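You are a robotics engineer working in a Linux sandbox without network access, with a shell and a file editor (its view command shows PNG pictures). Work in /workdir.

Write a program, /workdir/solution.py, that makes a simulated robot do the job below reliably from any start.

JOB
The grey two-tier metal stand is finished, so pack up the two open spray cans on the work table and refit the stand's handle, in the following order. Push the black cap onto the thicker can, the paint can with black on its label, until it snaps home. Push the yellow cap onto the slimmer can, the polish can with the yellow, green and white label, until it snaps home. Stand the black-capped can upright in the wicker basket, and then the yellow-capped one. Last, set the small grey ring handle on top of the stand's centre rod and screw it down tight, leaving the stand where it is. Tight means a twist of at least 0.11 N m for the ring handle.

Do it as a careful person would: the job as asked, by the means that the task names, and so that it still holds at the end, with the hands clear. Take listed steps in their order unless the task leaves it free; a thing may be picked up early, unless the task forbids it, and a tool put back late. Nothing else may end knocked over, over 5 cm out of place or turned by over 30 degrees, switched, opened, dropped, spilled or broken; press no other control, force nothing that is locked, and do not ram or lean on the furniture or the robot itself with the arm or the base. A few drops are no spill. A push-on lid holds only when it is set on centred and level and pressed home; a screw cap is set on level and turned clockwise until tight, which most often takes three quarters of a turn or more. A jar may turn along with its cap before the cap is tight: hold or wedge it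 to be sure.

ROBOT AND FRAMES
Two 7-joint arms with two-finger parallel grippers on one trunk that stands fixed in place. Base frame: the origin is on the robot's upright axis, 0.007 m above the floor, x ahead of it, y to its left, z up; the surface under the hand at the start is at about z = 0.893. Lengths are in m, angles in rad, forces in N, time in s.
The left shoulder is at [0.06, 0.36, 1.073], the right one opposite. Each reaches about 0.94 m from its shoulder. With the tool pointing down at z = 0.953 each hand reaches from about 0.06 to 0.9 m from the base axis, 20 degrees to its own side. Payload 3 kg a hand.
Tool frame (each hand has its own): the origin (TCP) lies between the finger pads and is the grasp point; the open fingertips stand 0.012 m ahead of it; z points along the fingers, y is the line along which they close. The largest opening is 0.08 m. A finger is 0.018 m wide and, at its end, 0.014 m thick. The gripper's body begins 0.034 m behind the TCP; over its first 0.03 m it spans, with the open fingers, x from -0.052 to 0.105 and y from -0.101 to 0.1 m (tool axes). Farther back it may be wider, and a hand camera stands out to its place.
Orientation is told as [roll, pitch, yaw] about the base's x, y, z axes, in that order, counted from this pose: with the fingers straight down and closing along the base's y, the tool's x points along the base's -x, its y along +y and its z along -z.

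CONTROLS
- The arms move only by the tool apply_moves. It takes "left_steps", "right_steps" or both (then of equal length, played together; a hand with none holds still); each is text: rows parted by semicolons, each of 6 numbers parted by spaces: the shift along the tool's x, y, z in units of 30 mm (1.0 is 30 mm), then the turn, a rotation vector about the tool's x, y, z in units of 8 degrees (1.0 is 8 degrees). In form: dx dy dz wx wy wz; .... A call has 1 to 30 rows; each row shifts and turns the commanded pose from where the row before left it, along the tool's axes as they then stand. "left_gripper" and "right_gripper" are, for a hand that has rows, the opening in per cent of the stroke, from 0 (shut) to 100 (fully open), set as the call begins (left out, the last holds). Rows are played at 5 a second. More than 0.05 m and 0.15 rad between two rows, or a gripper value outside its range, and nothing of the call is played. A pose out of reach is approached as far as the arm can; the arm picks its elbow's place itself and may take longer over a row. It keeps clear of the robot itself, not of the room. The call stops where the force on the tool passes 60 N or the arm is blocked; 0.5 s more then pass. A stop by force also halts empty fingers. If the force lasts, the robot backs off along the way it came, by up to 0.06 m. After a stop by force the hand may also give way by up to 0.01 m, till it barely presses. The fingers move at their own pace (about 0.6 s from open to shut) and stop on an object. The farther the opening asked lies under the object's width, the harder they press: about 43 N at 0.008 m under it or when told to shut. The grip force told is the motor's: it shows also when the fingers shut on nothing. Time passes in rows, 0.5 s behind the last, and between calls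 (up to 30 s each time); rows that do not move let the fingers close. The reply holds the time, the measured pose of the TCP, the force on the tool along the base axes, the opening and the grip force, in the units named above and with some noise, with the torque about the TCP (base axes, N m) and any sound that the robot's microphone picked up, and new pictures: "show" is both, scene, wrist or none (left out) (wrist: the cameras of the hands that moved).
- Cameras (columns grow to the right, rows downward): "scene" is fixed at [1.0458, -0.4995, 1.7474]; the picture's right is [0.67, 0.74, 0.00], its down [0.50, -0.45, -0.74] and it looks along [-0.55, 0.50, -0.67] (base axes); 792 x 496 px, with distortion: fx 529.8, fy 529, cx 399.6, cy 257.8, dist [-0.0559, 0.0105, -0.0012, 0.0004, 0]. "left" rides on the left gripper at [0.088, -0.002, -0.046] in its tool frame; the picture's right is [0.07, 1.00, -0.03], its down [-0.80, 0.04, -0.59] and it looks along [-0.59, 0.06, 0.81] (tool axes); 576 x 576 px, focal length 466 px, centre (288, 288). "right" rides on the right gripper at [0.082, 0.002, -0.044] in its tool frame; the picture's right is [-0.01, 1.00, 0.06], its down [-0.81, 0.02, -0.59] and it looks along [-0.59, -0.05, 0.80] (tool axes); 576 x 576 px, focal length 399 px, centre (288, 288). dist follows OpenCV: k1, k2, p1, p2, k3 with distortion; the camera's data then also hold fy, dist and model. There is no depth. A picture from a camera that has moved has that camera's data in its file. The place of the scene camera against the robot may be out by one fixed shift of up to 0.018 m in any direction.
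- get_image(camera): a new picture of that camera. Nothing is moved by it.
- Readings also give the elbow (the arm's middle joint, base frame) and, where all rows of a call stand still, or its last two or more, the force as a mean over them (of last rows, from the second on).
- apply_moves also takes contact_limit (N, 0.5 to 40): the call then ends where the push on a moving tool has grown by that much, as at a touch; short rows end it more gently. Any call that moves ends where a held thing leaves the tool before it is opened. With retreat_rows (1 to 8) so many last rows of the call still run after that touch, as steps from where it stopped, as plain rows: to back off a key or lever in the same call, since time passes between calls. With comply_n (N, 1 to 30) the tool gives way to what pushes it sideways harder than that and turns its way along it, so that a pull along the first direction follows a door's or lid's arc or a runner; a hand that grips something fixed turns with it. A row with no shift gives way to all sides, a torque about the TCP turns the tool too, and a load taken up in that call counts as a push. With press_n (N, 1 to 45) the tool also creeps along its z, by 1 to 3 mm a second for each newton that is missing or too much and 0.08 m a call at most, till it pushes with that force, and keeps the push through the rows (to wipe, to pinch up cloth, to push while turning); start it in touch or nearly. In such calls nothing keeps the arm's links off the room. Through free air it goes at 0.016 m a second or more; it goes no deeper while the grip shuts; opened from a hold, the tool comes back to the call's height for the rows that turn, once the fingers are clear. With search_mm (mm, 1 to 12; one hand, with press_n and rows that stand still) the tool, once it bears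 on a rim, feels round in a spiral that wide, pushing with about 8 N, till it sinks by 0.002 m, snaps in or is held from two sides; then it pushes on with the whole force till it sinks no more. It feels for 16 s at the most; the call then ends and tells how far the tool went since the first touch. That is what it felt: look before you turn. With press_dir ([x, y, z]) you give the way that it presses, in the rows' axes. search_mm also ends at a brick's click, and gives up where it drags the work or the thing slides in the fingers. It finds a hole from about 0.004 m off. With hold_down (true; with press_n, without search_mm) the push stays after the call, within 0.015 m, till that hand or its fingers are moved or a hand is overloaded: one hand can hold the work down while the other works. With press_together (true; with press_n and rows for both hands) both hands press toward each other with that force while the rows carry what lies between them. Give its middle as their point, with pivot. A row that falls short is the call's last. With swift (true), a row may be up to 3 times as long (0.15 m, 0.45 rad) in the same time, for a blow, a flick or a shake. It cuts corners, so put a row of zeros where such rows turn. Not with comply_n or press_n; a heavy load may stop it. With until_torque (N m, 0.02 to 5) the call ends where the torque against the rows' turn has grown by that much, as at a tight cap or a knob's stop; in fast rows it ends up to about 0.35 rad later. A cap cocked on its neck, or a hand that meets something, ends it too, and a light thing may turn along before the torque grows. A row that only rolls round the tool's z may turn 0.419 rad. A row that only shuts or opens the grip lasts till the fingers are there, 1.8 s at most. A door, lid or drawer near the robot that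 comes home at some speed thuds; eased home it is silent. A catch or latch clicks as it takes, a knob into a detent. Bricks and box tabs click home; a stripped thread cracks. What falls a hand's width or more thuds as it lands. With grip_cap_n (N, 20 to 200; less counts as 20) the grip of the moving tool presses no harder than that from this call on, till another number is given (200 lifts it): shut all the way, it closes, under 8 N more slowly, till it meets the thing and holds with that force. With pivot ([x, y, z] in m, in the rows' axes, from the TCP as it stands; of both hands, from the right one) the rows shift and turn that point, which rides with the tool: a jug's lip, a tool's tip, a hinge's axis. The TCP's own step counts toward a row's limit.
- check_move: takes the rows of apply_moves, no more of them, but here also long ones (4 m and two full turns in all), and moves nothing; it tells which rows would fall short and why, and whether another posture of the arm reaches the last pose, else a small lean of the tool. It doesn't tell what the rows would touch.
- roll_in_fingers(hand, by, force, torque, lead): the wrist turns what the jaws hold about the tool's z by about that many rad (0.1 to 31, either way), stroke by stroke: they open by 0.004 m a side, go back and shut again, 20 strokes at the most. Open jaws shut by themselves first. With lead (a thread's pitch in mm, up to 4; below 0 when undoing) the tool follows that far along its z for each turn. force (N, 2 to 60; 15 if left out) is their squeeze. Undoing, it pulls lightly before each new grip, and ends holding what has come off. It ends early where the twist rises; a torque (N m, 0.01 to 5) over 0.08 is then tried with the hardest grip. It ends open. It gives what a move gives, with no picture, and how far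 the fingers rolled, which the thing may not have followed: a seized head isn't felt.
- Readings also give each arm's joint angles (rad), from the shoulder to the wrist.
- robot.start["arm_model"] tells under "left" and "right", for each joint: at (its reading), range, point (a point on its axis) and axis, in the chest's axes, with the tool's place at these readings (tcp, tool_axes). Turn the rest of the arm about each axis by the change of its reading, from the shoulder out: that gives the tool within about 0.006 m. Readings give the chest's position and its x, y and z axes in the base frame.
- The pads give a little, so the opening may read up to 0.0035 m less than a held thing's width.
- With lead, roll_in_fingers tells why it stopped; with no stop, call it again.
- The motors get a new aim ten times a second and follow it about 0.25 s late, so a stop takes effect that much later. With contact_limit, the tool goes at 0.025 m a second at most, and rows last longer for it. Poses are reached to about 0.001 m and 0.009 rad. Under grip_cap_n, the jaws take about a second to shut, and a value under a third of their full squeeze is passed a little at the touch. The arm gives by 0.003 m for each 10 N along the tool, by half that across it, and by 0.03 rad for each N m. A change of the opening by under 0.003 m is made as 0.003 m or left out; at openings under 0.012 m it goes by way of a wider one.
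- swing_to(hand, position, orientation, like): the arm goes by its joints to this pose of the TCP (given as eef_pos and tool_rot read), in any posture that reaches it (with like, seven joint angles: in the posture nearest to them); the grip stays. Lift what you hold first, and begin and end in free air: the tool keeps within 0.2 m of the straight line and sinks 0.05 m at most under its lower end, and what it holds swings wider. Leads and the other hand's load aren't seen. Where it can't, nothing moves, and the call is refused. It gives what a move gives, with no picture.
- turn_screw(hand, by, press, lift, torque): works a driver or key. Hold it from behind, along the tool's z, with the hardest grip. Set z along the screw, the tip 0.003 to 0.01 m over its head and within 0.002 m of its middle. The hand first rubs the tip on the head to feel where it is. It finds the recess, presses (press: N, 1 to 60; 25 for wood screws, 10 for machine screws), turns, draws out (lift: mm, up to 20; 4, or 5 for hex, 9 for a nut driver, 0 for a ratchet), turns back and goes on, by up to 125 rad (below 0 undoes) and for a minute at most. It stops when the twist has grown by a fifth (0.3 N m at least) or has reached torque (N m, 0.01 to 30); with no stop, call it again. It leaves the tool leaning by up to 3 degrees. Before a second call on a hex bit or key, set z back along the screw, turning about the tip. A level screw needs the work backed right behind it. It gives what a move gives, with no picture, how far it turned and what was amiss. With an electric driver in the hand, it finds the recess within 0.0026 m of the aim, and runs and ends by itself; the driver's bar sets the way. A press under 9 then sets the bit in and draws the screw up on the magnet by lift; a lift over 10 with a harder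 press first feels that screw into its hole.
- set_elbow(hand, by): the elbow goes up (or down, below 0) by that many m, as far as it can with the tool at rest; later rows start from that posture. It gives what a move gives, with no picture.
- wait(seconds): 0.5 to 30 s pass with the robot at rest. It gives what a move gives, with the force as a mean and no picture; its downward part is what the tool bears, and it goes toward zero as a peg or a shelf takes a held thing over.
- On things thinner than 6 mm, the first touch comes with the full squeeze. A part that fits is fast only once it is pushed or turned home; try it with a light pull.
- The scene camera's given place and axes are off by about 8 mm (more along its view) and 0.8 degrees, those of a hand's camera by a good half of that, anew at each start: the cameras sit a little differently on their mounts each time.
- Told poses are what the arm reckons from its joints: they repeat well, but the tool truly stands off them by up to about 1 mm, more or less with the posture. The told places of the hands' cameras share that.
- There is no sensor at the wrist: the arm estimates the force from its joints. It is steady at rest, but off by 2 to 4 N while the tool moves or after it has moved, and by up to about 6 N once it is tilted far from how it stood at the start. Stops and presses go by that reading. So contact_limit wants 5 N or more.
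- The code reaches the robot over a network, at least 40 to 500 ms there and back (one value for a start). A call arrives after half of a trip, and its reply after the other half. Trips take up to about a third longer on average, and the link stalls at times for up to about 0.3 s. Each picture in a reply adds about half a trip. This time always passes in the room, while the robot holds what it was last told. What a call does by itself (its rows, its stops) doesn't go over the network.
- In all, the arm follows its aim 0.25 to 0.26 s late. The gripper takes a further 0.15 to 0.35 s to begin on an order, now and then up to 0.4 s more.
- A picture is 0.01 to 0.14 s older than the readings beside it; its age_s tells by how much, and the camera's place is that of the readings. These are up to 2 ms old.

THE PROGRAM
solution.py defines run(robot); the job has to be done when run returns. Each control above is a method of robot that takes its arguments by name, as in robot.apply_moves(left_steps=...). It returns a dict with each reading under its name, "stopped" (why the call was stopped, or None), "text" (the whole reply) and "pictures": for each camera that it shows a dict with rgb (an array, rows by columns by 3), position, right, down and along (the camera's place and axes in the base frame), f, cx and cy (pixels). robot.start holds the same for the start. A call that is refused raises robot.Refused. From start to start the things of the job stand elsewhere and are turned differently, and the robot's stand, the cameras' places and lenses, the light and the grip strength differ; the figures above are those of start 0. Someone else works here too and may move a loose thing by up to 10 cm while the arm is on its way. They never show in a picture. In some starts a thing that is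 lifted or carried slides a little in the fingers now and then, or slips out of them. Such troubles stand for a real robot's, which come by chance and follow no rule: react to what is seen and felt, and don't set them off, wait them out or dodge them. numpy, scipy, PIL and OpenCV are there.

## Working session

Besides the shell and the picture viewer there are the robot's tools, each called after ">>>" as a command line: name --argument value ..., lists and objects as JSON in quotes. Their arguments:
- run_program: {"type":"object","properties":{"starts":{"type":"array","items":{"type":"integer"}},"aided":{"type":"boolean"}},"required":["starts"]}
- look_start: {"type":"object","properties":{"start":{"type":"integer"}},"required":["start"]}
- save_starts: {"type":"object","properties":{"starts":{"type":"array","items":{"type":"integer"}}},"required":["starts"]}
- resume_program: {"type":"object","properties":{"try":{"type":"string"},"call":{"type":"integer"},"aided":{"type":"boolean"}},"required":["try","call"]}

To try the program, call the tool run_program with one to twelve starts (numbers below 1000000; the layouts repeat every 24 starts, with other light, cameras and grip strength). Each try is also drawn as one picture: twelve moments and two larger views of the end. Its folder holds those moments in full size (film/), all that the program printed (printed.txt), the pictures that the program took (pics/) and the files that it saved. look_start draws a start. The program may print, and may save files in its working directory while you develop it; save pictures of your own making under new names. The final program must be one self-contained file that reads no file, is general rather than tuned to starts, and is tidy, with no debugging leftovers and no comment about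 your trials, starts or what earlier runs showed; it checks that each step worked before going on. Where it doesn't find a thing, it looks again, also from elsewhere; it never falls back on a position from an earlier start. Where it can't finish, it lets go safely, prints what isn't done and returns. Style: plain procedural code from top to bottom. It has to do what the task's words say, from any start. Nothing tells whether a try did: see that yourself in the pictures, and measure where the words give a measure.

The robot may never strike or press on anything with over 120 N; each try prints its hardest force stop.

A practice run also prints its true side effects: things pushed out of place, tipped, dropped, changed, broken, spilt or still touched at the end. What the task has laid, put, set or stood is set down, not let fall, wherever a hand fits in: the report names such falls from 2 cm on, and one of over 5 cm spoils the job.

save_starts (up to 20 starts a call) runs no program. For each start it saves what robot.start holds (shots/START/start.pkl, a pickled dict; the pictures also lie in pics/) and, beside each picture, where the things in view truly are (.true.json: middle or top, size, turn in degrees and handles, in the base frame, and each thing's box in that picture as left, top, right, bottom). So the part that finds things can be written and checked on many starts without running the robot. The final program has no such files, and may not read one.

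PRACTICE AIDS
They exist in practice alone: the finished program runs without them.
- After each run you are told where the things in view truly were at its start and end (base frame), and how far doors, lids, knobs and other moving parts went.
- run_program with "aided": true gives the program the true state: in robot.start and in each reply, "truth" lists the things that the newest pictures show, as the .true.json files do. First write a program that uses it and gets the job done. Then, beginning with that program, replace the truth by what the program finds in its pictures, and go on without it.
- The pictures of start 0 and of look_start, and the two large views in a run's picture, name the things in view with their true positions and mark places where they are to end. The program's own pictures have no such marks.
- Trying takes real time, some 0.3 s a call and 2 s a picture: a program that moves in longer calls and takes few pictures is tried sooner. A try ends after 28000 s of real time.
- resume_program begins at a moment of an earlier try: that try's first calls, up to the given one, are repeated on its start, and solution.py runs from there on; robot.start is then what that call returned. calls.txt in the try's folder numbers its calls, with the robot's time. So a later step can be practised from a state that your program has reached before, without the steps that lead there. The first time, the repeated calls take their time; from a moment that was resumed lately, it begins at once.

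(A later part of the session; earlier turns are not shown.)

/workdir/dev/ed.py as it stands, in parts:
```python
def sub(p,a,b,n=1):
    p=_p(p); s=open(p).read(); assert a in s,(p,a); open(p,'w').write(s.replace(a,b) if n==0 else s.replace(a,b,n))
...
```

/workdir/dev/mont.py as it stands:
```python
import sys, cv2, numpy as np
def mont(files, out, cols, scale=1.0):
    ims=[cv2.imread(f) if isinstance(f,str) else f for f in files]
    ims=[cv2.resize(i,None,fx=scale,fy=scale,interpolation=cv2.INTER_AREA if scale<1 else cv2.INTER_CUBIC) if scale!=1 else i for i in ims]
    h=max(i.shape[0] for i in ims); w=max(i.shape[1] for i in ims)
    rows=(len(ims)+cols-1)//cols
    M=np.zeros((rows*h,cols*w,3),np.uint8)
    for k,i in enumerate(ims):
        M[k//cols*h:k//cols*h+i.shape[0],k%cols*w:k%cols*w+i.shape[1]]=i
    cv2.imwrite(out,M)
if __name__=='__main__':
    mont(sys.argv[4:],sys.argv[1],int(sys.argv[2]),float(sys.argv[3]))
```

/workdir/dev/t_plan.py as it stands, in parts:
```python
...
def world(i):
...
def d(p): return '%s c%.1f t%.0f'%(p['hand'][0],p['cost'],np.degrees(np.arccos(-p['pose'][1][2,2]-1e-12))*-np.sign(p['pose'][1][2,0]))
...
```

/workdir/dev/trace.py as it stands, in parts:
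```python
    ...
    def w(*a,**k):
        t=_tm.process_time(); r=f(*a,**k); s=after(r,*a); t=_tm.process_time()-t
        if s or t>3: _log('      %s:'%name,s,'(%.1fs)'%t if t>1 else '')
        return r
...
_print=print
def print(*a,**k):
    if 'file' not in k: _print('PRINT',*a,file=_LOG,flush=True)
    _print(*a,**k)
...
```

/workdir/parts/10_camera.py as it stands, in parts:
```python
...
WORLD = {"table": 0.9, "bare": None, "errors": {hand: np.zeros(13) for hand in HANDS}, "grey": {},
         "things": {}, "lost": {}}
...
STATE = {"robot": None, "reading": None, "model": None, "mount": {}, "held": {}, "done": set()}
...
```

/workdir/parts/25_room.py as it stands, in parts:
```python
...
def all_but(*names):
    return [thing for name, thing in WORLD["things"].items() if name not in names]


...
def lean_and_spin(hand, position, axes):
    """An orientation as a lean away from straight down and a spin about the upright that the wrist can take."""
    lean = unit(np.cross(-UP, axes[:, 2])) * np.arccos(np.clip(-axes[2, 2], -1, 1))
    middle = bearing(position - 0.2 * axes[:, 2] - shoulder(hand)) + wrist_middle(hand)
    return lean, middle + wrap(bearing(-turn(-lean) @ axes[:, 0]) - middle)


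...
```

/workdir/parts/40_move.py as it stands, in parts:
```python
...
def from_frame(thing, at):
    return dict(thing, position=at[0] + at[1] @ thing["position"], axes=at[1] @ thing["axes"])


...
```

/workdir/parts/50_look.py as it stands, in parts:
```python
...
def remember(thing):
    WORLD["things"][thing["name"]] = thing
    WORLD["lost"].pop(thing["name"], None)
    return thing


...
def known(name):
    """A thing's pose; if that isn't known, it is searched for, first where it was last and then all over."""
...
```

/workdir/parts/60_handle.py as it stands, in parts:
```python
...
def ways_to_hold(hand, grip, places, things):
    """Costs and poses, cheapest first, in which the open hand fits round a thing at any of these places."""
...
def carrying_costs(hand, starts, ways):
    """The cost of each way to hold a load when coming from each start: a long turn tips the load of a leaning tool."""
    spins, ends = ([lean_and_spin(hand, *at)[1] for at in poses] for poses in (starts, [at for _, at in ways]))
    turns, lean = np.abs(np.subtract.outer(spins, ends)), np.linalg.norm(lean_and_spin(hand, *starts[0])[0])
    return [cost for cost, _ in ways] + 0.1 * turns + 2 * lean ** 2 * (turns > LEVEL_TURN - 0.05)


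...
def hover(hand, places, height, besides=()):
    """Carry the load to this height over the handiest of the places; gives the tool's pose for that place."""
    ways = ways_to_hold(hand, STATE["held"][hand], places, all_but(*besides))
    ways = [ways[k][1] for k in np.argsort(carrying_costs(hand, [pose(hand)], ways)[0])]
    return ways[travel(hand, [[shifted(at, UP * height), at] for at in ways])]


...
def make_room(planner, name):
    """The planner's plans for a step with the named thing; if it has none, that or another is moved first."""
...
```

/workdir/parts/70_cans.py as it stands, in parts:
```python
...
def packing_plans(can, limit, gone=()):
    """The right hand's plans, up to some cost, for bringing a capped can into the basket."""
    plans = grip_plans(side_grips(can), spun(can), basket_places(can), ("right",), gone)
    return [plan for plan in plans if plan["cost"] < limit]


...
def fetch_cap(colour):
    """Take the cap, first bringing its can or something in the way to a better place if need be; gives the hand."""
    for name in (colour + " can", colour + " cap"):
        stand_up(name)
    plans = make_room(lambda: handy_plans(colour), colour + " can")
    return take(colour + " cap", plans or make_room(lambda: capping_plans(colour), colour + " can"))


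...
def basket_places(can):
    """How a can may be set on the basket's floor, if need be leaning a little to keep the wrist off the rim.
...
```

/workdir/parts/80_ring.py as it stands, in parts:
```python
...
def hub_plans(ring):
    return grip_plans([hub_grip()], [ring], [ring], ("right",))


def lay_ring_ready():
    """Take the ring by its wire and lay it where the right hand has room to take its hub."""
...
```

```bash
cd /workdir && cat dev/trace.py dev/mk.sh dev/l.sh dev/s.sh dev/ed.py dev/resume.py dev/t_pack.py
```

```text
# ================= dev tracing (not part of the final program)
import pickle as _pk, time as _tm, traceback as _tb, sys as _sys, re as _re
_LOG=open('log.txt','w'); _N={'call':0,'pic':0,'truth':{}}
np.set_printoptions(precision=4,suppress=True,linewidth=220)
def _log(*a): print(*a,file=_LOG,flush=True)
def _f(v,k=1000): return '['+' '.join('%.0f'%(x*k) for x in np.ravel(v))+']'
def _g(v,k=1000): return '['+' '.join('%.1f'%(x*k) for x in np.ravel(v))+']'
def _truths(r):
    T={}
    for t in r.get('truth',[]) or []:
        n=t['name']
        if n=='lid': n='black cap' if t['size'][2]/t['size'][0]<0.85 else 'yellow cap'
        if 'top' in t: n='floor'
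        T[{'spray can':'black can','furniture polish can':'yellow can','two-tier stand':'stand','wicker basket':'basket','ring handle':'ring','white paint lid':'tin'}.get(n,n)]=t
    return T
def _who():
    f=_sys._getframe(2); names=[]
    while f and f.f_code.co_name!='run':
        if f.f_code.co_name not in('play','move','act','w','<listcomp>'): names.append(f.f_code.co_name)
        f=f.f_back
    return '<'.join(names[:3])
_act=act
def act(control,**a):
    r=_act(control,**a); _N['call']+=1
    hs=[h for h in HANDS if h+'_steps' in a or a.get('hand')==h] or list(STATE['held']) or ['right']
    extra=[l.split(';')[0].replace('stopped in row','STOP').replace('the force on the tool changed by as much as was asked','touch')[:150] if l.startswith('stopped') else l[:150] for l in r['text'].split('\n') if not l.startswith(('left_','right_','chest','t:')) and 'joints allow' not in l]
    if r.get('pictures'):
        _N['truth'].update(_truths(r)); _N['pic']+=1
        _pk.dump({'reading':r,'world':WORLD,'state':{k:v for k,v in STATE.items() if k not in('robot','reading')}},open('p%03d.pkl'%_N['call'],'wb'))
    for h in hs[-1:] if len(hs)>1 else hs:
        _log('%3d t%.0f %s %s'%(_N['call'],r['t'],_who(),h[0]),_f(r[h+'_eef_pos']),_f(r[h+'_tool_rot'],57.3),'F',_f(r[h+'_contact_force'],1),'Tz%.2f w%.1f'%(r[h+'_wrist_torque'][2],1000*r[h+'_width']),'q',_f(r[h+'_joint angles'],10),*extra)
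    return r
def _err(th):
    n=th['name'].replace('capped ',''); t=_N['truth'].get(n)
    if not t: return ''
    if n=='basket': return 'err'+_g(to_base(th,UP*0.008)-_N['truth']['floor']['top'])+' tilt %.1f/%s'%(np.degrees(np.arccos(th['axes'][2,2])),t['tilt'])
    c=to_base(th,np.array([0.0065,0,0]) if n=='ring' else UP*SHAPES[n]['height']/2)
    return 'err'+_g(c-t['centre'])+' tilt %.1f/%s'%(np.degrees(np.arccos(np.clip(-th['axes'][2,0] if n=='ring' else th['axes'][2,2],-1,1))),t['tilt'])
def _desc(th): return 'None' if not th else '%s %s m%.2f s%.3f %s'%(th['name'],_f(th['position']),th.get('merit',-1),th['scale'][2],_err(th))
def _wrap(name,after):
    if name not in globals(): return
    f=globals()[name]
    def w(*a,**k):
        t=_tm.process_time(); r=f(*a,**k); s=after(r,*a); t=_tm.process_time()-t
        if s or t>3: _log('      %s:'%name,s,'(%.1fs)'%t if t>1 else '')
        return r
    globals()[name]=w
_wrap('remember',lambda r,*a:'' if _sys._getframe(2).f_code.co_name=='helpful_move' else _desc(r))
_wrap('backing',lambda r,th,*a:'%s %.2f'%(th['name'],r) if r<0.5 and _sys._getframe(2).f_code.co_name=='refit' else '')
def _reach(r,*a):
    _N['call']+=1
    return '' if r else 'NO '+_f(a[1][-1][0])+_f(a[1][-1][1][:,2],100)+_f(a[1][-1][1][:,0],100)
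_wrap('in_reach',_reach)
_wrap('route',lambda r,*a:'' if r else 'NO')
_take=take
def take(name,plans):
    _log('      take',name,*['%s c%.1f t%.0f'%(p['hand'][0],p['cost'],np.degrees(np.arccos(-p['pose'][1][2,2]-1e-12))*-np.sign(p['pose'][1][2,0])) for p in plans[:2]])
    return _take(name,plans)
def _held(r,hand,*a):
    q=STATE['held'][hand]
    return '%s sup %s | '%(_g(q['position']),np.round(q.get('support',0),2))+_desc(r)
_wrap('measure_load',_held)
_wrap('thread_holds',lambda r,*a:str(r))
_print=print
def print(*a,**k):
    if 'file' not in k: _print('PRINT',*a,file=_LOG,flush=True)
    _print(*a,**k)
_run=run
def run(robot):
    _N['truth'].update(_truths(robot.start))
    try: _run(robot)
    except (KeyError,IndexError): _log(_tb.format_exc()[-900:]); print(_tb.format_exc()[-150:])
    except (RuntimeError,LookupError) as e: print('ERROR',e)
    except Exception: _log(_tb.format_exc()[-900:]); print(_tb.format_exc()[-150:])
    _log('cpu %.0f'%_tm.process_time())
#!/bin/bash
cd /workdir; cat parts/*.py dev/trace.py "$@" > solution.py; python3 -m py_compile solution.py
#!/bin/bash
# usage: l.sh rundir [from [to]] : compact log
d=$(ls -d /workdir/runs/*$1 | tail -1)
awk -v a=${2:-0} -v b=${3:-9999} '{ if ($1 ~ /^[0-9]+$/) n=$1; if (n>=a && n<=b) print }' $d/log.txt | if [ -z "$Q" ]; then sed 's/ q \[[^]]*\]//'; else cat; fi | sed 's/^ *//; s/-0\([] ]\)/0\1/g' | grep -v "${X:-^$}"
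#!/bin/bash
# one-paragraph summary of each try of a run
for d in /workdir/runs/$1*; do echo "== ${d##*/}: $(grep -E '^ +take |PRINT|NO|heard|left the tool|holds: False|Error|cpu|STOP.*torque' $d/log.txt | sed -E 's/^ +take (.)[a-z]* ?(capped )?([a-z]*) ([lr] c[0-9.]+ t-?[0-9]+).*/\1\2\3 \4/; s/^ *([0-9]+) t[0-9]+ ([a-z_]+).*(heard: .*|left the tool)/\1 \2 \3/; s/^ *([0-9]+) .*STOP ([0-9]+).*torque.*/T\2/; s/PRINT Trying again, since/!/; s/^ +//; s/in_reach: NO.*/nr/; s/heard: //' | uniq -c | sed -E 's/^ *1 //; s/^ +//' | paste -sd'|' | cut -c1-${2:-700})"; done
def sub(p,a,b,n=1):
    p=_p(p); s=open(p).read(); assert a in s,(p,a); open(p,'w').write(s.replace(a,b) if n==0 else s.replace(a,b,n))
def cut(p,a,b,new):
    p=_p(p); s=open(p).read(); i=s.index(a); j=s.index(b,i+1) if b else len(s); open(p,'w').write(s[:i]+new+s[j:])
def _p(p):
    import glob
    return glob.glob('/workdir/parts/%s_*.py'%p)[0] if isinstance(p,int) else p
# usage: resume.py rundir picture-call  -> writes tmp/state.py that restores WORLD/STATE as of that picture
import sys,glob,pickle,base64,zlib
d=sorted(glob.glob('/workdir/runs/*%s'%sys.argv[1]))[-1]
p=pickle.load(open('%s/p%03d.pkl'%(d,int(sys.argv[2])),'rb'))
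b=base64.b64encode(zlib.compress(pickle.dumps((p['world'],p['state']))))
open('/workdir/tmp/state.py','w').write('''
def _restore(robot):
    import base64,zlib
    w,s=_pk.loads(zlib.decompress(base64.b64decode(%r)))
    WORLD.update(w); STATE.update(s,robot=robot,reading=robot.start)
def _t(*names,cam='right'):
    T=_truths(STATE['robot'].get_image(camera=cam))
    _log('         TRUE',*['%%s %%s tilt %%s yaw %%s'%%(n,_f(T[n]['centre']),T[n]['tilt'],T[n]['yaw']) for n in names if n in T])
    return T
'''%b)
from t_plan import *
def first(p): return d(p[0]) if p else 'NONE'
S=[]
def ftake(name,plans):
    S.append('%s:%s'%(name[0]+name[-3:],first(plans))); 
    if not plans: raise RuntimeError
    STATE['held'][plans[0]['hand']]=plans[0]['grip']; del WORLD['things'][name]; return plans[0]['hand']
def fset(h,pl):
    g=STATE['held'].pop(h); th=remember(from_frame(g,ways_to_hold(h,g,pl,all_but())[0][1])); S.append('->'+str(np.round(th['position'][:2],2)))
data.take=ftake; data.set_down=fset
def seq():
    TH=WORLD['things']
    for c in('black','yellow'):
        STATE['held'].pop(fetch_cap(c)); remember(dict(TH.pop(c+' can'),name=c+' capped can'))
    for c in('black','yellow'):
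        can=TH[c+' capped can']; g=side_grips(can)[0]
        w=ways_to_hold('right',g,basket_places(can),all_but(can['name']))
        picks=ways_to_hold('right',g,spun(can),all_but(can['name']))
        S.append('| pick '+('%.1f'%(picks[0][0]) if picks else '--')+' put %.1f'%w[0][0])
        remember(from_frame(g,w[0][1]))
    S.append('| hub '+first(hub_plans(TH['ring'])))
    if not any(plan["cost"] < 2.0 for plan in hub_plans(known("ring"))): lay_ring_ready()
if __name__=='__main__':
  for i in eval(sys.argv[1]):
    T=world(i); S.clear(); t=time.time()
    try: seq()
    except RuntimeError: pass
    print('%2d'%i,*S,'%.1fs'%(time.time()-t),flush=True)
```

```bash
cd /workdir/dev && cat t_plan.py data.py pv.py pc.py tr.py | cut -c1-220
```

```text
from data import *
import data
def world(i):
    f='/workdir/tmp/world%d.pkl'%i
    if not os.path.exists(f):
        V,T,out=load(i,cal=False); STATE['reading']=out[0]
        def sv():
            STATE['reading']=out[5]; return V[2:]
        data.survey=sv; first_look()
        pickle.dump((WORLD,{k:v for k,v in STATE.items()},T),open(f,'wb'))
    w,s,T=pickle.load(open(f,'rb')); WORLD.update(w); STATE.update(s); return T
def d(p): return '%s c%.1f t%.0f'%(p['hand'][0],p['cost'],np.degrees(np.arccos(-p['pose'][1][2,2]-1e-12))*-np.sign(p['pose'][1][2,0]))
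if __name__=='__main__':
  for i in eval(sys.argv[1]):
    T=world(i); s='%2d '%i; t=time.time()
    s+=' '.join('%.2f/%.1f'%(th['merit'],np.linalg.norm(th['position'][:2]-true_thing(T,n,0)['position'][:2])*1e3) for n,th in WORLD['things'].items() if n not in('tin','basket'))
    for c in('black','yellow'):
        p=capping_plans(c)
        if p: s+=' | cap '+d(p[0])
        else:
            th=known(c+' can'); goals=[dict(th,position=sp) for sp in free_spots(th)]
            p=grip_plans(th,goals,HANDS,(-75,-60,-45,-30,30,45,60,75)); s+=' | STAGE '+(d(p[0])+str(p[0]['goal']['position'][:2]) if p else 'NONE')
    s+=' rod %.3f'%arm_shape('left',to_base(known('stand'),UP*0.367),DOWNWARD)[1]
    print(s,'%.1fs'%(time.time()-t),flush=True)
import pickle,glob,sys,os,numpy as np,time,cv2
sys.path.insert(0,'/workdir/dev')
from mont import mont
np.set_printoptions(precision=4,suppress=True,linewidth=200)
def src(upto='99'):
    return [f for f in sorted(glob.glob('/workdir/parts/*.py')) if os.path.basename(f)[:2]<=upto]
for f in src(): exec(compile(open(f).read(),f,'exec'))
STARTS=list(range(12))+list(range(36,48))
def truths(out):
    T={}
    for t in sum([o.get('truth',[]) for o in out],[]):
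        n=t['name']
        if n=='lid': n='black cap' if t['size'][2]/t['size'][0]<0.85 else 'yellow cap'
        if 'top' in t: n='floor'
        T[{'spray can':'black can','furniture polish can':'yellow can','two-tier stand':'stand','wicker basket':'basket','ring handle':'ring','white paint lid':'tin'}.get(n,n)]=t
    return T
def load(i,cal=True,n=6):
    out=pickle.load(open(glob.glob('/workdir/runs/01[34]_start%d/survey.pkl'%i)[0],'rb'))
    WORLD.update(table=0.9,errors={h:np.zeros(13) for h in HANDS},things={},grey={},lost={})
    STATE['model']={h:{k:np.array(v) for k,v in out[0]['arm_model'][h].items()} for h in HANDS}
    if cal: WORLD.update({k:v for k,v in pickle.load(open('/workdir/tmp/cal%d.pkl'%i,'rb')).items() if k in('table','errors')})
    V=[]
    for o in out[:n]:
        STATE['reading']=o; V+=[make_view(h,o['pictures'][h]) for h in HANDS]
    return V,truths(out),out
def crop(v,X,half,scale=3,pts=None,cols=None):
    c=project(v,np.array(X,float)); M=np.array([[scale,0,(half-c[0])*scale],[0,scale,(half-c[1])*scale]])
    im=cv2.warpAffine(np.clip(v['rgb'][:,:,::-1],0,255).astype(np.uint8),M,(int(2*half*scale),)*2,flags=cv2.INTER_CUBIC)
    if pts is not None:
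        for k,q in enumerate(project(v,pts)): cv2.circle(im,tuple(np.round(M@np.r_[q,1]).astype(int).tolist()),1,(0,0,255) if cols is None else cols[k],-1)
    return np.ascontiguousarray(im[::-1,::-1])
def true_thing(T,n,Z):
    t=T[n]; c=np.array(t['centre'])
    if n=='ring':
        a=unit(heading(np.radians(t['yaw']+90))+UP*0.087)
        return make_thing(n,np.r_[(c-0.0065*a)[:2],Z+0.0058],frame(np.cross(a,np.cross(UP,a)),a))
    sc=1.0 if n in('stand','tin') else T[n.replace('cap','can')]['size'][2]/SHAPES[n.replace('cap','can')]['height']
    return make_thing(n,[c[0],c[1],Z],scale=sc)
def draw(th,v,px=260):
    pts,pix,nor,share=outline(th,v)
    P=to_base(th,pts); lo,hi=pix.min(0),pix.max(0); half=(hi-lo).max()/2*1.2
    X=to_base(th,(pts.min(0)+pts.max(0))/2)
    return cv2.resize(crop(v,X,half,px/2/half,P),(px,px))
def old_view(run,pat):
    f=glob.glob('/workdir/runs/%s*/v*%s*.pkl'%(run,pat))[0]
    (h,p),=pickle.load(open(f,'rb'))['pictures'].items()
    return make_view(h,p)
# usage: pv.py rundir cols scale call[:hand] ...   draws the pictures of those calls with the outlines of the known things
from data import *
def restore(d,n):
    p=pickle.load(open('%s/p%03d.pkl'%(d,n),'rb')); WORLD.update(p['world']); STATE.update(p['state'],reading=p['reading'])
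    return {h:make_view(h,q) for h,q in p['reading']['pictures'].items() if h in HANDS}
def rundir(s): return sorted(glob.glob('/workdir/runs/*%s'%s))[-1]
def over(v,things,tag=''):
    im=np.ascontiguousarray(v['rgb'][...,::-1]); im=np.clip(im*min(2.5,110/im.mean()),0,255).astype(np.uint8)
    cv2.drawContours(im,cv2.findContours((v['open']<0.5).astype(np.uint8),cv2.RETR_LIST,cv2.CHAIN_APPROX_NONE)[0],-1,(0,255,0),1)
    for th in things:
        for q in outline(th,v)[1]: cv2.circle(im,tuple(q.round().astype(int).tolist()),2,(0,0,255),-1)
    im=np.ascontiguousarray(im[::-1,::-1]); cv2.putText(im,tag,(5,565),0,0.9,(0,255,0),2); return im
if __name__=='__main__':
    ims=[]; d=rundir(sys.argv[1])
    for a in sys.argv[4:]:
        if 'start' in a: d=rundir(a); continue
        n,_,hh=a.partition(':')
        for h,v in restore(d,int(n)).items():
            if h.startswith(hh): ims.append(over(v,list(WORLD['things'].values())+[held_thing(k) for k in STATE['held']],a+h[0]))
    mont(ims,'/workdir/tmp/a.png',int(sys.argv[2]),float(sys.argv[3]))
# usage: pc.py half cols run call[:hand]... : crops round the held thing (or NAME env), with its outline as believed before the picture
from pv import *
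ims=[]; half=float(sys.argv[1])
for a in sys.argv[3:]:
    if 'start' in a: d=rundir(a); continue
    n,_,hh=a.partition(':')
    for h,v in restore(d,int(n)).items():
        if not h.startswith(hh): continue
        th=WORLD['things'][os.environ['NAME']] if 'NAME' in os.environ else held_thing(list(STATE['held'])[0])
        c=to_base(th,UP*SHAPES[th['name']]['height']/2); px=half*v['f']/max(np.linalg.norm(c-v['position']),0.1)
        im=crop(v,c,px,140/px,to_base(th,outline(th,v)[0]))[:278,:278].copy(); cv2.putText(im,a+h[0],(5,20),0,0.6,(0,255,0),2); ims.append(im)
mont(ims,'/workdir/tmp/a.png',int(sys.argv[2]),1.0)
# usage: tr.py run name... : the true poses at each picture
from pv import *
last=None
for f in sorted(glob.glob(rundir(sys.argv[1])+'/p*.pkl')):
    r=pickle.load(open(f,'rb'))['reading']; T=truths([r])
    s=' | '.join('%s %s y%s t%s'%(n,np.round(1e3*np.array(T[n].get('centre',T[n].get('top')))).astype(int),T[n].get('yaw'),T[n].get('tilt')) for n in sys.argv[2:] if n in T)
    if s and s!=last: print(f[-7:-4],'t%.0f'%r['t'],s); last=s
```

```bash
cd /workdir/dev && cat > t_pack.py <<'EOF'
from t_plan import *
def first(p): return d(p[0]) if p else 'NONE'
S=[]; AT={}
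def ftake(name,plans):
    S.append('%s:%s'%(name[0]+name[-3:],first(plans))); 
    if not plans: raise RuntimeError
    h=plans[0]['hand']; AT[h]=plans[0]['pose']
    STATE['held'][h]=plans[0]['grip']; del WORLD['things'][name]; return h
def fset(h,pl):
    g=STATE['held'].pop(h); w=ways_to_hold(h,g,pl,all_but()); c=carrying_costs(h,[AT[h]],w)[0]; at=w[c.argmin()][1]
    th=remember(from_frame(g,at)); S.append('->'+str(np.round(th['position'][:2],2))+'s%.1f'%(lean_and_spin(h,*at)[1]-lean_and_spin(h,*AT[h])[1]))
data.take=ftake; data.set_down=fset
def seq():
    TH=WORLD['things']
    for c in('black','yellow'):
        STATE['held'].pop(fetch_cap(c)); remember(dict(TH.pop(c+' can'),name=c+' capped can'))
    for c in('black','yellow'):
        name=c+' capped can'; S.append('|')
        ftake(name, make_room(lambda: packing_plans(known(name), 4.6), name) or packing_plans(known(name), np.inf))
        fset('right',basket_places(STATE['held']['right']))
    S.append('| hub '+first(hub_plans(TH['ring'])))
    if not any(plan["cost"] < 2.0 for plan in hub_plans(known("ring"))): lay_ring_ready()
if __name__=='__main__':
  for i in eval(sys.argv[1]):
    T=world(i); S.clear(); t=time.time(); STATE.setdefault('done',set())
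    try: seq()
    except RuntimeError: pass
    print('%2d'%i,*S,'%.1fs'%(time.time()-t),flush=True)
EOF
cat > /tmp/e.py <<'EOF'
from ed import *
sub(60,'''    ways = ways_to_hold(hand, STATE["held"][hand], places, all_but(*besides))
''','''    ways = ways_to_hold(hand, STATE["held"][hand], places, all_but(*besides))
    if not ways:
        raise RuntimeError("there is no room for the %s" % STATE["held"][hand]["name"])
''')
sub('/workdir/dev/trace.py','''    if 'file' not in k: _print('PRINT',*a,file=_LOG,flush=True)
''','''    if 'file' not in k: _print('PRINT',*a,file=_LOG,flush=True)
    if 'file' not in k and _sys.exc_info()[0] in (KeyError,IndexError): _print(_tb.format_exc()[-900:],file=_LOG,flush=True)
''')
EOF
PYTHONPATH=. python3 /tmp/e.py; (python3 t_pack.py "range(12)" > /tmp/a.txt 2>&1 &  python3 t_pack.py "range(36,48)" > /tmp/b.txt 2>&1; wait); cat /tmp/a.txt /tmp/b.txt
```

```text
 0 bcap:r c2.1 t30 ycap:l c0.4 t-0 | bcan:r c2.4 t-80 ->[ 0.5  -0.26]s1.4 | ycan:r c1.7 t-74 ->[ 0.65 -0.27]s0.4 | hub NONE ring:r c0.5 t-0 ->[0.49 0.16]s0.5 2.2s
 1 bcap:l c1.8 t-45 ycap:l c0.8 t15 | bcan:r c2.5 t-80 ->[ 0.79 -0.42]s0.1 | ycan:r c2.5 t-68 ->[ 0.75 -0.59]s-1.0 | hub r c0.1 t0 1.1s
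 2 bcan:r c1.0 t30 ->[ 0.78 -0.28]s-1.2 bcap:r c0.7 t15 ycap:r c1.6 t-45 | bcan:r c2.4 t-82 ->[ 0.64 -0.64]s-0.3 | ycan:r c1.8 t-72 ->[ 0.69 -0.5 ]s-0.7 | hub NONE ring:r c0.4 t0 ->[0.54 0.12]s0.4 3.4s
 3 bcap:r c1.9 t-45 ycap:r c0.9 t-30 | bcan:r c2.5 t-76 ->[ 0.45 -0.33]s1.4 | ycan:r c1.7 t-72 ->[ 0.61 -0.35]s0.4 | hub r c1.0 t0 1.8s
 4 bcan:r c1.1 t30 ->[ 0.72 -0.08]s-0.3 bcap:r c0.8 t-0 ycap:l c0.8 t-30 | bcan:r c2.2 t-78 ->[ 0.53 -0.36]s-1.4 | ycan:r c2.4 t-66 ->[ 0.73 -0.34]s-0.9 | hub r c0.2 t0 3.7s
 5 bcap:l c0.2 t-0 ycap:l c1.6 t-45 | bcan:r c1.7 t-74 ->[ 0.71 -0.47]s0.0 | ycan:r c2.3 t-74 ->[ 0.75 -0.62]s-0.6 | hub NONE ring:r c0.6 t-0 ->[0.54 0.12]s0.8 1.7s
 6 bcap:r c1.4 t-45 ycap:l c0.3 t-0 | bcan:r c3.1 t-84 ->[ 0.67 -0.35]s-0.3 | ycan:r c2.0 t-74 ->[ 0.55 -0.32]s-0.8 | hub NONE ring:r c0.5 t-0 ->[0.56 0.1 ]s0.3 2.1s
 7 bcap:r c2.0 t-60 ycap:l c0.4 t-0 | bcan:r c2.3 t-80 ->[ 0.45 -0.28]s1.5 | ycan:r c1.7 t-70 ->[ 0.61 -0.28]s0.1 | hub r c0.5 t0 1.9s
 8 bcap:r c0.7 t15 ycap:l c1.6 t-45 | bcan:r c2.0 t-74 ->[ 0.66 -0.38]s-0.1 | ycan:r c2.5 t-72 ->[ 0.7  -0.55]s-0.2 | hub r c0.1 t0 1.4s
 9 bcap:r c0.7 t15 ycap:r c1.9 t-45 | bcan:r c2.0 t-78 ->[ 0.73 -0.4 ]s-0.7 | ycan:r c2.7 t-68 ->[ 0.68 -0.55]s-0.7 | hub NONE ring:r c1.4 t11 ->[0.56 0.1 ]s0.9 1.9s
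10 bcan:r c1.7 t-45 ->[ 0.48 -0.02]s-1.7 bcap:r c0.5 t-30 ycan:r c3.0 t60 ->[ 0.68 -0.02]s1.7 ycap:l c1.3 t15 | bcan:r c2.3 t-82 ->[ 0.77 -0.34]s0.7 | ycan:r c1.7 t-74 ->[ 0.59 -0.33]s-0.9 | hub r c0.1 t0 5.3s
11 bcap:r c0.5 t-0 ycan:l c2.6 t-60 ->[0.48 0.04]s1.7 ycap:l c0.4 t-0 | bcan:r c1.6 t-76 ->[ 0.74 -0.4 ]s-0.6 | ycan:r c2.1 t-72 ->[ 0.7  -0.56]s-1.5 | hub r c0.2 t0 2.8s
36 bcap:r c1.0 t-30 ycap:l c0.5 t-0 | bcan:r c1.9 t-76 ->[ 0.61 -0.51]s0.0 | ycan:r c2.3 t-72 ->[ 0.56 -0.65]s-1.4 | hub NONE ring:r c0.9 t-0 ->[0.46 0.12]s1.0 2.0s
37 bcan:l c1.9 t45 ->[ 0.72 -0.08]s0.2 bcap:r c0.3 t-0 ycap:l c0.4 t-0 | bcan:r c2.1 t-84 ->[ 0.67 -0.48]s-0.6 | ycan:r c2.3 t-70 ->[ 0.63 -0.63]s-1.2 | hub r c0.2 t0 3.2s
38 bcan:r c1.8 t45 ->[ 0.76 -0.24]s1.0 bcap:r c0.4 t-0 ycap:l c1.1 t-30 | bcan:r c1.9 t-78 ->[ 0.63 -0.57]s-0.3 | ycan:r c2.2 t-72 ->[ 0.66 -0.72]s-0.9 | hub r c0.4 t0 2.8s
39 bcap:l c0.2 t-0 ycap:r c1.6 t-45 | bcan:r c2.2 t-78 ->[ 0.46 -0.32]s0.2 | ycan:r c2.2 t-74 ->[ 0.62 -0.33]s0.9 | hub NONE ring:r c1.8 t-0 ->[0.52 0.06]s0.3 2.0s
40 bcan:r c1.1 t-30 ->[ 0.72 -0.1 ]s-0.9 bcap:r c0.3 t-0 ycap:r c1.3 t-30 | bcan:r c2.9 t-78 ->[ 0.51 -0.42]s-1.6 | ycan:r c2.3 t-70 ->[ 0.68 -0.45]s-0.5 | hub NONE ring:r c0.5 t0 ->[0.58 0.06]s0.1 4.0s
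41 bcap:r c1.2 t-30 bcan:r c1.6 t-82 ->[ 0.48 -0.1 ]s-0.5 ycap:r c1.8 t-45 | bcan:r c2.0 t-82 ->[ 0.51 -0.32]s-0.4 | ycan:r c2.2 t-68 ->[ 0.68 -0.33]s0.3 | hub r c0.2 t0 5.3s
42 bcap:l c0.2 t-0 ycap:r c1.5 t-45 | bcan:r c1.6 t-76 ->[ 0.6  -0.48]s-0.7 | ycan:r c2.0 t-72 ->[ 0.61 -0.64]s-0.2 | hub NONE ring:r c1.1 t-0 ->[0.51 0.04]s0.2 2.2s
43 bcap:r c1.3 t-30 ycap:r c0.1 t-0 | bcan:r c2.5 t-78 ->[ 0.46 -0.29]s1.2 | ycan:r c1.8 t-72 ->[ 0.62 -0.27]s-0.2 | hub NONE ring:r c0.7 t0 ->[0.54 0.12]s0.0 2.1s
44 bcap:r c1.0 t-30 ycap:r c0.2 t-0 | bcan:r c2.1 t-80 ->[ 0.48 -0.32]s1.1 | ycan:r c1.6 t-74 ->[ 0.65 -0.33]s-0.4 | hub r c0.6 t0 1.8s
45 bcap:r c1.3 t-30 ycap:r c0.2 t-0 | bcan:r c2.7 t-78 ->[ 0.62 -0.47]s0.0 | ycan:r c1.7 t-66 ->[ 0.46 -0.44]s-0.5 | hub NONE ring:r c0.9 t0 ->[0.52 0.02]s0.5 2.4s
46 bcan:r c0.1 t-0 ->[ 0.44 -0.02]s0.0 bcap:l c0.3 t-0 ycap:r c0.7 t15 | bcan:r c1.9 t-74 ->[ 0.46 -0.41]s-0.9 | ycan:r c1.8 t-72 ->[ 0.63 -0.35]s0.1 | hub r c2.6 t0 ring:r c0.7 t0 ->[0.5 0.1]s0.7 5.4s
47 bcap:r c1.0 t-30 ycap:l c0.4 t-0 | bcan:r c1.8 t-82 ->[ 0.69 -0.41]s-0.1 | ycan:r c2.0 t-70 ->[ 0.66 -0.55]s-0.8 | hub r c0.9 t0 1.4s
```

```bash
cd /workdir && dev/mk.sh && echo ok
```

```text
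ok
```

>>> run_program --starts '[49,50,51,53,57,58]' --aided true

```text
start 49: the program ran to its end; ended at 278 s after 124 calls; force stops 0; side effects: none; picture: runs/030_start49/film.png
truly, at the start (base frame, m): spray can middle [0.891, 0.033, 0.994], turned 164.0 degrees; furniture polish can middle [0.772, 0.085, 0.994], turned -106.0 degrees; wicker basket top [0.763, -0.52, 0.93], turned 76.0 degrees; two-tier stand middle [0.496, 0.433, 1.052], turned 179.0 degrees
truly, at the end (base frame, m): spray can middle [0.797, -0.378, 1.006], turned 172.0 degrees; furniture polish can middle [0.772, 0.085, 0.994], turned -106.0 degrees; wicker basket top [0.763, -0.519, 0.931], turned 76.0 degrees; two-tier stand middle [0.496, 0.433, 1.052], turned 179.0 degrees; lid middle [0.8, -0.369, 1.091], turned -8.0 degrees; wicker basket middle [0.765, -0.513, 0.988], turned 76.0 degrees; plastic scraper middle [0.722, -0.533, 0.916], turned 86.0 degrees
height < 0.1)
               ~~~~~~~~~~~~~~~~~~~~~~~~~~~~~~~~~~~~~^~~~~~~~~~~~~~~~
TypeError: can't multiply sequence by non-int of type 'numpy.bool'

start 50: the program ran to its end; ended at 346 s after 146 calls; force stops 0; side effects: none; picture: runs/030_start50/film.png
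truly, at the start (base frame, m): spray can middle [0.905, -0.229, 1.0], turned -53.0 degrees; furniture polish can middle [0.891, -0.093, 1.006], turned 41.0 degrees; wicker basket top [0.649, -0.576, 0.936], turned 55.0 degrees; two-tier stand middle [0.649, 0.356, 1.057], turned 100.0 degrees
truly, at the end (base frame, m): spray can middle [0.629, -0.638, 1.029], turned -144.0 degrees; furniture polish can middle [0.89, -0.091, 1.006], turned 41.0 degrees; wicker basket top [0.651, -0.578, 0.937], turned 55.0 degrees; two-tier stand middle [0.649, 0.356, 1.057], turned 100.0 degrees; lid middle [0.642, -0.648, 1.115], turned 91.0 degrees; wicker basket middle [0.66, -0.584, 0.998], turned 55.0 degrees; plastic scraper middle [0.607, -0.563, 0.921], turned 73.0 degrees
height < 0.1)
               ~~~~~~~~~~~~~~~~~~~~~~~~~~~~~~~~~~~~~^~~~~~~~~~~~~~~~
TypeError: can't multiply sequence by non-int of type 'numpy.bool'

start 51: the program ran to its end; ended at 532 s after 243 calls; force stops 0; side effects: none; picture: runs/030_start51/film.png
truly, at the start (base frame, m): spray can middle [0.934, -0.139, 0.989], turned -108.0 degrees; furniture polish can middle [0.799, -0.046, 1.002], turned 140.0 degrees; wicker basket top [0.545, -0.357, 0.91], turned 174.0 degrees; two-tier stand middle [0.608, 0.356, 1.052], turned -91.0 degrees
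truly, at the end (base frame, m): spray can middle [0.453, -0.333, 0.997], turned -27.0 degrees; furniture polish can middle [0.611, -0.382, 1.01], turned 59.0 degrees; wicker basket top [0.545, -0.357, 0.91], turned 174.0 degrees; two-tier stand middle [0.604, 0.356, 1.052], turned -101.0 degrees; ring handle middle [0.604, 0.356, 1.237], turned -48.0 degrees; lid middle [0.453, -0.333, 1.078], turned -40.0 degrees; lid middle [0.611, -0.382, 1.105], turned 72.0 degrees

start 53: the program ran to its end; ended at 94 s after 30 calls; force stops 0; side effects: none; picture: runs/030_start53/film.png
truly, at the start (base frame, m): spray can middle [0.673, 0.03, 0.977], turned -156.0 degrees; furniture polish can middle [0.837, 0.019, 0.996], turned 167.0 degrees; wicker basket top [0.717, -0.553, 0.92], turned 94.0 degrees; two-tier stand middle [0.499, 0.38, 1.043], turned -175.0 degrees; lid middle [0.59, -0.108, 0.917], turned 122.0 degrees
truly, at the end (base frame, m): spray can middle [0.673, 0.03, 0.977], turned -156.0 degrees; furniture polish can middle [0.837, 0.019, 0.996], turned 167.0 degrees; wicker basket top [0.717, -0.553, 0.92], turned 94.0 degrees; two-tier stand middle [0.499, 0.38, 1.043], turned -175.0 degrees; lid middle [0.598, -0.124, 0.917], turned 117.0 degrees; wicker basket middle [0.72, -0.548, 0.976], turned 94.0 degrees
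Trying again, since the black cap slipped out of the fingers.
height < 0.1)
               ~~~~~~~~~~~~~~~~~~~~~~~~~~~~~~~~~~~~~^~~~~~~~~~~~~~~~
TypeError: can't multiply sequence by non-int of type 'numpy.bool'

start 57: the program ran to its end; ended at 592 s after 258 calls; force stops 0; side effects: none; picture: runs/030_start57/film.png
truly, at the start (base frame, m): spray can middle [0.719, -0.046, 0.987], turned -61.0 degrees; furniture polish can middle [0.877, -0.024, 0.992], turned 141.0 degrees; wicker basket top [0.705, -0.486, 0.925], turned 72.0 degrees; two-tier stand middle [0.468, 0.389, 1.047], turned -176.0 degrees; lid middle [0.531, -0.071, 0.923], turned 144.0 degrees
truly, at the end (base frame, m): spray can middle [0.736, -0.386, 1.003], turned -102.0 degrees; furniture polish can middle [0.657, -0.563, 1.032], turned 98.0 degrees; wicker basket top [0.705, -0.485, 0.926], turned 72.0 degrees; two-tier stand middle [0.469, 0.389, 1.047], turned 178.0 degrees; ring handle middle [0.469, 0.389, 1.233], turned -34.0 degrees; lid middle [0.66, -0.553, 1.12], turned 66.0 degrees

start 58: the program ran to its end; ended at 106 s after 30 calls; force stops 0; side effects: spray paint tipped; picture: runs/030_start58/film.png
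truly, at the start (base frame, m): spray can middle [0.961, -0.26, 1.004], turned 100.0 degrees; furniture polish can middle [0.936, -0.027, 1.015], turned 84.0 degrees; wicker basket top [0.679, -0.32, 0.917], turned -174.0 degrees; two-tier stand middle [0.699, 0.31, 1.06], turned -168.0 degrees
truly, at the end (base frame, m): spray can middle [0.446, 0.099, 0.944], turned 15.0 degrees; furniture polish can middle [0.936, -0.027, 1.015], turned 84.0 degrees; wicker basket top [0.679, -0.32, 0.917], turned -174.0 degrees; two-tier stand middle [0.699, 0.31, 1.06], turned -168.0 degrees; lid middle [0.604, -0.102, 0.937], turned 95.0 degrees; wicker basket middle [0.679, -0.32, 0.97], turned -174.0 degrees
Trying again, since the black can slipped out of the fingers.
height < 0.1)
               ~~~~~~~~~~~~~~~~~~~~~~~~~~~~~~~~~~~~~^~~~~~~~~~~~~~~~
TypeError: can't multiply sequence by non-int of type 'numpy.bool'
```

```bash
cd /workdir && dev/s.sh 030; dev/l.sh 030_start49 108 130 | cut -c1-200; echo; dev/l.sh 030_start50 130 150 | cut -c1-200 | grep -v -E '^(File|\^|~)' | head -40
```

```text
== 030_start49: bcap l c1.8 t-45|34 press snap|ycap l c0.7 t-30|64 press snap|bcapped can r c2.8 t-80|TypeError: can't multiply sequence by non-int of type 'numpy.bool'|PRINT height < 0.1)|TypeError: can't multiply sequence by non-int of type 'numpy.bool'|cpu 47
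== 030_start50: bcan r c1.1 t30|bcap r c0.7 t15|52 press snap|ycap r c1.4 t-45|85 press snap|bcapped can r c3.6 t-82|TypeError: can't multiply sequence by non-int of type 'numpy.bool'|PRINT height < 0.1)|TypeError: can't multiply sequence by non-int of type 'numpy.bool'|cpu 48
== 030_start51: bcap r c1.9 t-45|nr|37 press snap|ycap r c0.7 t-30|67 press snap|bcapped can r c2.7 t-76|ycapped can r c1.6 t-72|r r c1.2 t0|2 T5|2 T3|cpu 53
== 030_start53: bcap l c0.2 t-0|17 go left the tool|! the black cap slipped out of the fingers.|TypeError: can't multiply sequence by non-int of type 'numpy.bool'|PRINT height < 0.1)|TypeError: can't multiply sequence by non-int of type 'numpy.bool'|cpu 34
== 030_start57: bcap r c0.7 t15|36 press snap|ycap r c1.7 t-45|69 press snap|bcapped can r c2.2 t-78|ycapped can r c2.7 t-68|r r c1.2 t11|r r c0.2 t0|T5|2 T3|cpu 53
== 030_start58: bcan r c1.7 t-45|19 go left the tool|! the black can slipped out of the fingers.|TypeError: can't multiply sequence by non-int of type 'numpy.bool'|PRINT height < 0.1)|TypeError: can't multiply sequence by non-int of type 'numpy.bool'|cpu 39
108 t255 go<travel<point_camera r [764 -430 1283] [19 38 165] F [2 -2 0] Tz0.17 w79.9
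109 t256 look<measure_basket<check_basket r [764 -430 1283] [18 38 165] F [2 -3 0] Tz0.17 w79.9
111 t259 go<travel<point_camera r [742 -555 1310] [-14 24 115] F [1 -1 -2] Tz0.02 w79.9
112 t260 look<measure_basket<check_basket r [743 -555 1310] [-14 24 115] F [1 -1 -2] Tz0.04 w79.9
114 t263 go<travel<point_camera r [672 -526 1326] [-18 17 52] F [0 -2 -1] Tz0.14 w79.9
115 t264 look<measure_basket<check_basket r [672 -526 1326] [-18 17 52] F [0 -2 -1] Tz0.13 w79.9
remember: basket [763 -521 921] m1.00 s1.052 err[-0.1 -1.5 -1.8] tilt 6.5/7 
remember: black capped can [784 -422 916] m-1.00 s1.020 err[-7.0 -38.5 0.7] tilt 5.1/7 
117 t270 go<travel<point_camera r [656 -274 1291] [1 3 -56] F [0 -2 -2] Tz0.12 w79.9
118 t270 look<look_round<known r [656 -274 1291] [1 3 -56] F [0 -2 -3] Tz0.13 w79.9
120 t274 go<travel<point_camera r [574 -397 1293] [-6 1 -2] F [1 0 -2] Tz0.16 w79.9
121 t274 look<look_round<known r [574 -397 1293] [-6 1 -2] F [2 -1 -2] Tz0.12 w79.9
123 t277 go<travel<point_camera r [637 -549 1291] [1 2 34] F [0 -1 -2] Tz0.18 w79.9
124 t278 look<look_round<known r [637 -549 1291] [1 2 34] F [0 0 -2] Tz0.15 w79.9
wn(name)["position"]) and known(name)["axes"][2, 2] > 0.97:
~~~~~^^^^^^
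File "solution.py", line 1175, in known
seek(name, views, around(middle, 0.28))
~~~~^^^^^^^^^^^^^^^^^^^^^^^^^^^^^^^^^^^
File "solution.py", line 1096, in seek
found = [find_basket(views)] if name == "basket" else candidates(name, views, area)
~~~~~~~~~~^^^^^^^^^^^^^^^^^^^
File "solution.py", line 1090, in candidates
found += find_fallen(make_thing(name, np.zeros(3), scale=scale), views, area)
~~~~~~~~~~~^^^^^^^^^^^^^^^^^^^^^^^^^^^^^^^^^^^^^^^^^^^^^^^^^^^^^^^^^
File "solution.py", line 798, in find_fallen
guesses += [toppled(thing, (0, 0), np.pi, 0.0)] * (height < 0.1)
~~~~~~~~~~~~~~~~~~~~~~~~~~~~~~~~~~~~~^~~~~~~~~~~~~~~~
TypeError: can't multiply sequence by non-int of type 'numpy.bool'
PRINT height < 0.1)
~~~~~~~~~~~~~~~~~~~~~~~~~~~~~~~~~~~~~^~~~~~~~~~~~~~~~
TypeError: can't multiply sequence by non-int of type 'numpy.bool'
cpu 47

130 t322 go<travel<point_camera r [662 -518 1313] [15 24 164] F [0 -3 2] Tz-0.02 w79.5
131 t323 look<measure_basket<check_basket r [662 -518 1313] [15 24 164] F [0 -3 2] Tz-0.01 w79.5
133 t326 go<travel<point_camera r [608 -613 1339] [-9 14 91] F [1 -3 2] Tz0.14 w79.5
134 t328 look<measure_basket<check_basket r [608 -613 1339] [-9 15 92] F [1 -3 2] Tz0.13 w79.5
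136 t332 go<travel<point_camera r [527 -557 1362] [-2 1 5] F [1 -2 0] Tz0.04 w79.5
137 t333 look<measure_basket<check_basket r [527 -558 1362] [-2 1 5] F [0 -2 1] Tz0.04 w79.5
remember: basket [650 -577 923] m1.00 s1.134 err[0.4 -0.1 -5.5] tilt 10.1/11 
remember: black capped can [618 -631 942] m-1.00 s1.044 err[-7.0 12.0 5.8] tilt 3.8/11 
139 t337 go<travel<point_camera r [568 -438 1305] [-7 -3 -59] F [-2 0 1] Tz-0.03 w79.5
140 t338 look<look_round<known r [568 -438 1305] [-7 -3 -58] F [-2 -1 1] Tz-0.03 w79.5
142 t341 go<travel<point_camera r [511 -572 1294] [0 4 -24] F [1 0 1] Tz-0.01 w79.5
143 t342 look<look_round<known r [511 -571 1294] [0 4 -24] F [1 0 1] Tz0.01 w79.5
145 t345 go<travel<point_camera r [424 -680 1304] [-7 -3 32] F [1 -2 3] Tz-0.16 w79.5
146 t346 look<look_round<known r [424 -680 1304] [-7 -3 32] F [1 -1 2] Tz-0.15 w79.5
wn(name)["position"]) and known(name)["axes"][2, 2] > 0.97:
seek(name, views, around(middle, 0.28))
found = [find_basket(views)] if name == "basket" else candidates(name, views, area)
found += find_fallen(make_thing(name, np.zeros(3), scale=scale), views, area)
guesses += [toppled(thing, (0, 0), np.pi, 0.0)] * (height < 0.1)
TypeError: can't multiply sequence by non-int of type 'numpy.bool'
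PRINT height < 0.1)
TypeError: can't multiply sequence by non-int of type 'numpy.bool'
cpu 48
```

```bash
cd /workdir && dev/l.sh 030_start58 7 30 | cut -c1-200 | head -40; cd dev; python3 tr.py 030_start58 'black can'
```

```text
8 t58 go<travel<park l [341 414 1409] [0 0 0] F [0 -2 -1] Tz0.12 w80.0
9 t61 park<take<take l [341 414 1409] [0 0 0] F [-1 -1 1] Tz0.05 w80.0
11 t68 go<travel<take r [828 -241 1163] [-22 29 119] F [-2 -1 1] Tz0.04 w80.0
12 t70 go<travel<take r [904 -237 1114] [0 45 160] F [-3 -1 2] Tz-0.01 w80.0
13 t71 look<take<take r [904 -237 1114] [0 45 160] F [-3 -1 1] Tz0.03 w80.0
remember: black can [960 -260 909] m0.80 s1.052 err[-0.6 0.4 -0.5] tilt 0.0/0 
14 t72 go<take<take r [913 -240 1103] [0 45 160] F [-1 -2 1] Tz0.03 w80.0
15 t76 take<take<make_room r [959 -259 1053] [0 45 160] F [-3 -3 1] Tz0.09 w80.0
16 t78 set_fingers<take<take r [960 -258 1054] [0 45 159] F [-3 -4 3] Tz0.11 w69.0
17 t79 go<take<take r [959 -258 1067] [0 45 159] F [-3 -3 0] Tz0.12 w68.7
19 t88 go<travel<hover r [476 -19 1183] [-1 45 140] F [-2 -3 0] Tz0.11 w0.0 heard: thud STOP 26 (right hand): the held thing left the tool
20 t89 check_load<go<travel r [476 -20 1183] [0 45 140] F [-2 -3 0] Tz0.10 w0.0
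PRINT Trying again, since the black can slipped out of the fingers.
21 t90 rise<look_round<known r [476 -20 1240] [0 45 140] F [-1 -2 0] Tz0.03 w0.0
23 t97 go<travel<point_camera r [280 7 1310] [-8 -1 2] F [-1 -2 -1] Tz0.01 w0.0
24 t98 look<look_round<known r [280 7 1309] [-8 -1 2] F [-1 -2 -1] Tz0.01 w0.0
26 t101 go<travel<point_camera r [386 -101 1298] [-1 7 37] F [-1 -4 1] Tz-0.11 w0.0
27 t102 look<look_round<known r [386 -101 1298] [-1 7 37] F [-1 -4 1] Tz-0.07 w0.0
29 t105 go<travel<point_camera r [471 -220 1310] [6 0 72] F [-1 -1 1] Tz0.08 w0.0
30 t106 look<look_round<known r [471 -220 1310] [6 0 72] F [-1 -1 1] Tz0.09 w0.0
n.py", line 1461, in stand_up
if known(name)["axes"][2, 2] > 0.97:
~~~~~^^^^^^
File "solution.py", line 1175, in known
seek(name, views, around(middle, 0.28))
~~~~^^^^^^^^^^^^^^^^^^^^^^^^^^^^^^^^^^^
File "solution.py", line 1096, in seek
found = [find_basket(views)] if name == "basket" else candidates(name, views, area)
~~~~~~~~~~^^^^^^^^^^^^^^^^^^^
File "solution.py", line 1090, in candidates
found += find_fallen(make_thing(name, np.zeros(3), scale=scale), views, area)
~~~~~~~~~~~^^^^^^^^^^^^^^^^^^^^^^^^^^^^^^^^^^^^^^^^^^^^^^^^^^^^^^^^^
File "solution.py", line 798, in find_fallen
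guesses += [toppled(thing, (0, 0), np.pi, 0.0)] * (height < 0.1)
~~~~~~~~~~~~~~~~~~~~~~~~~~~~~~~~~~~~~^~~~~~~~~~~~~~~~
TypeError: can't multiply sequence by non-int of type 'numpy.bool'
PRINT height < 0.1)
~~~~~~~~~~~~~~~~~~~~~~~~~~~~~~~~~~~~~^~~~~~~~~~~~~~~~
TypeError: can't multiply sequence by non-int of type 'numpy.bool'
cpu 39
001 t1 black can [ 961 -260 1004] y100.0 t0
024 t98 black can [446  99 944] y15.0 t90
```

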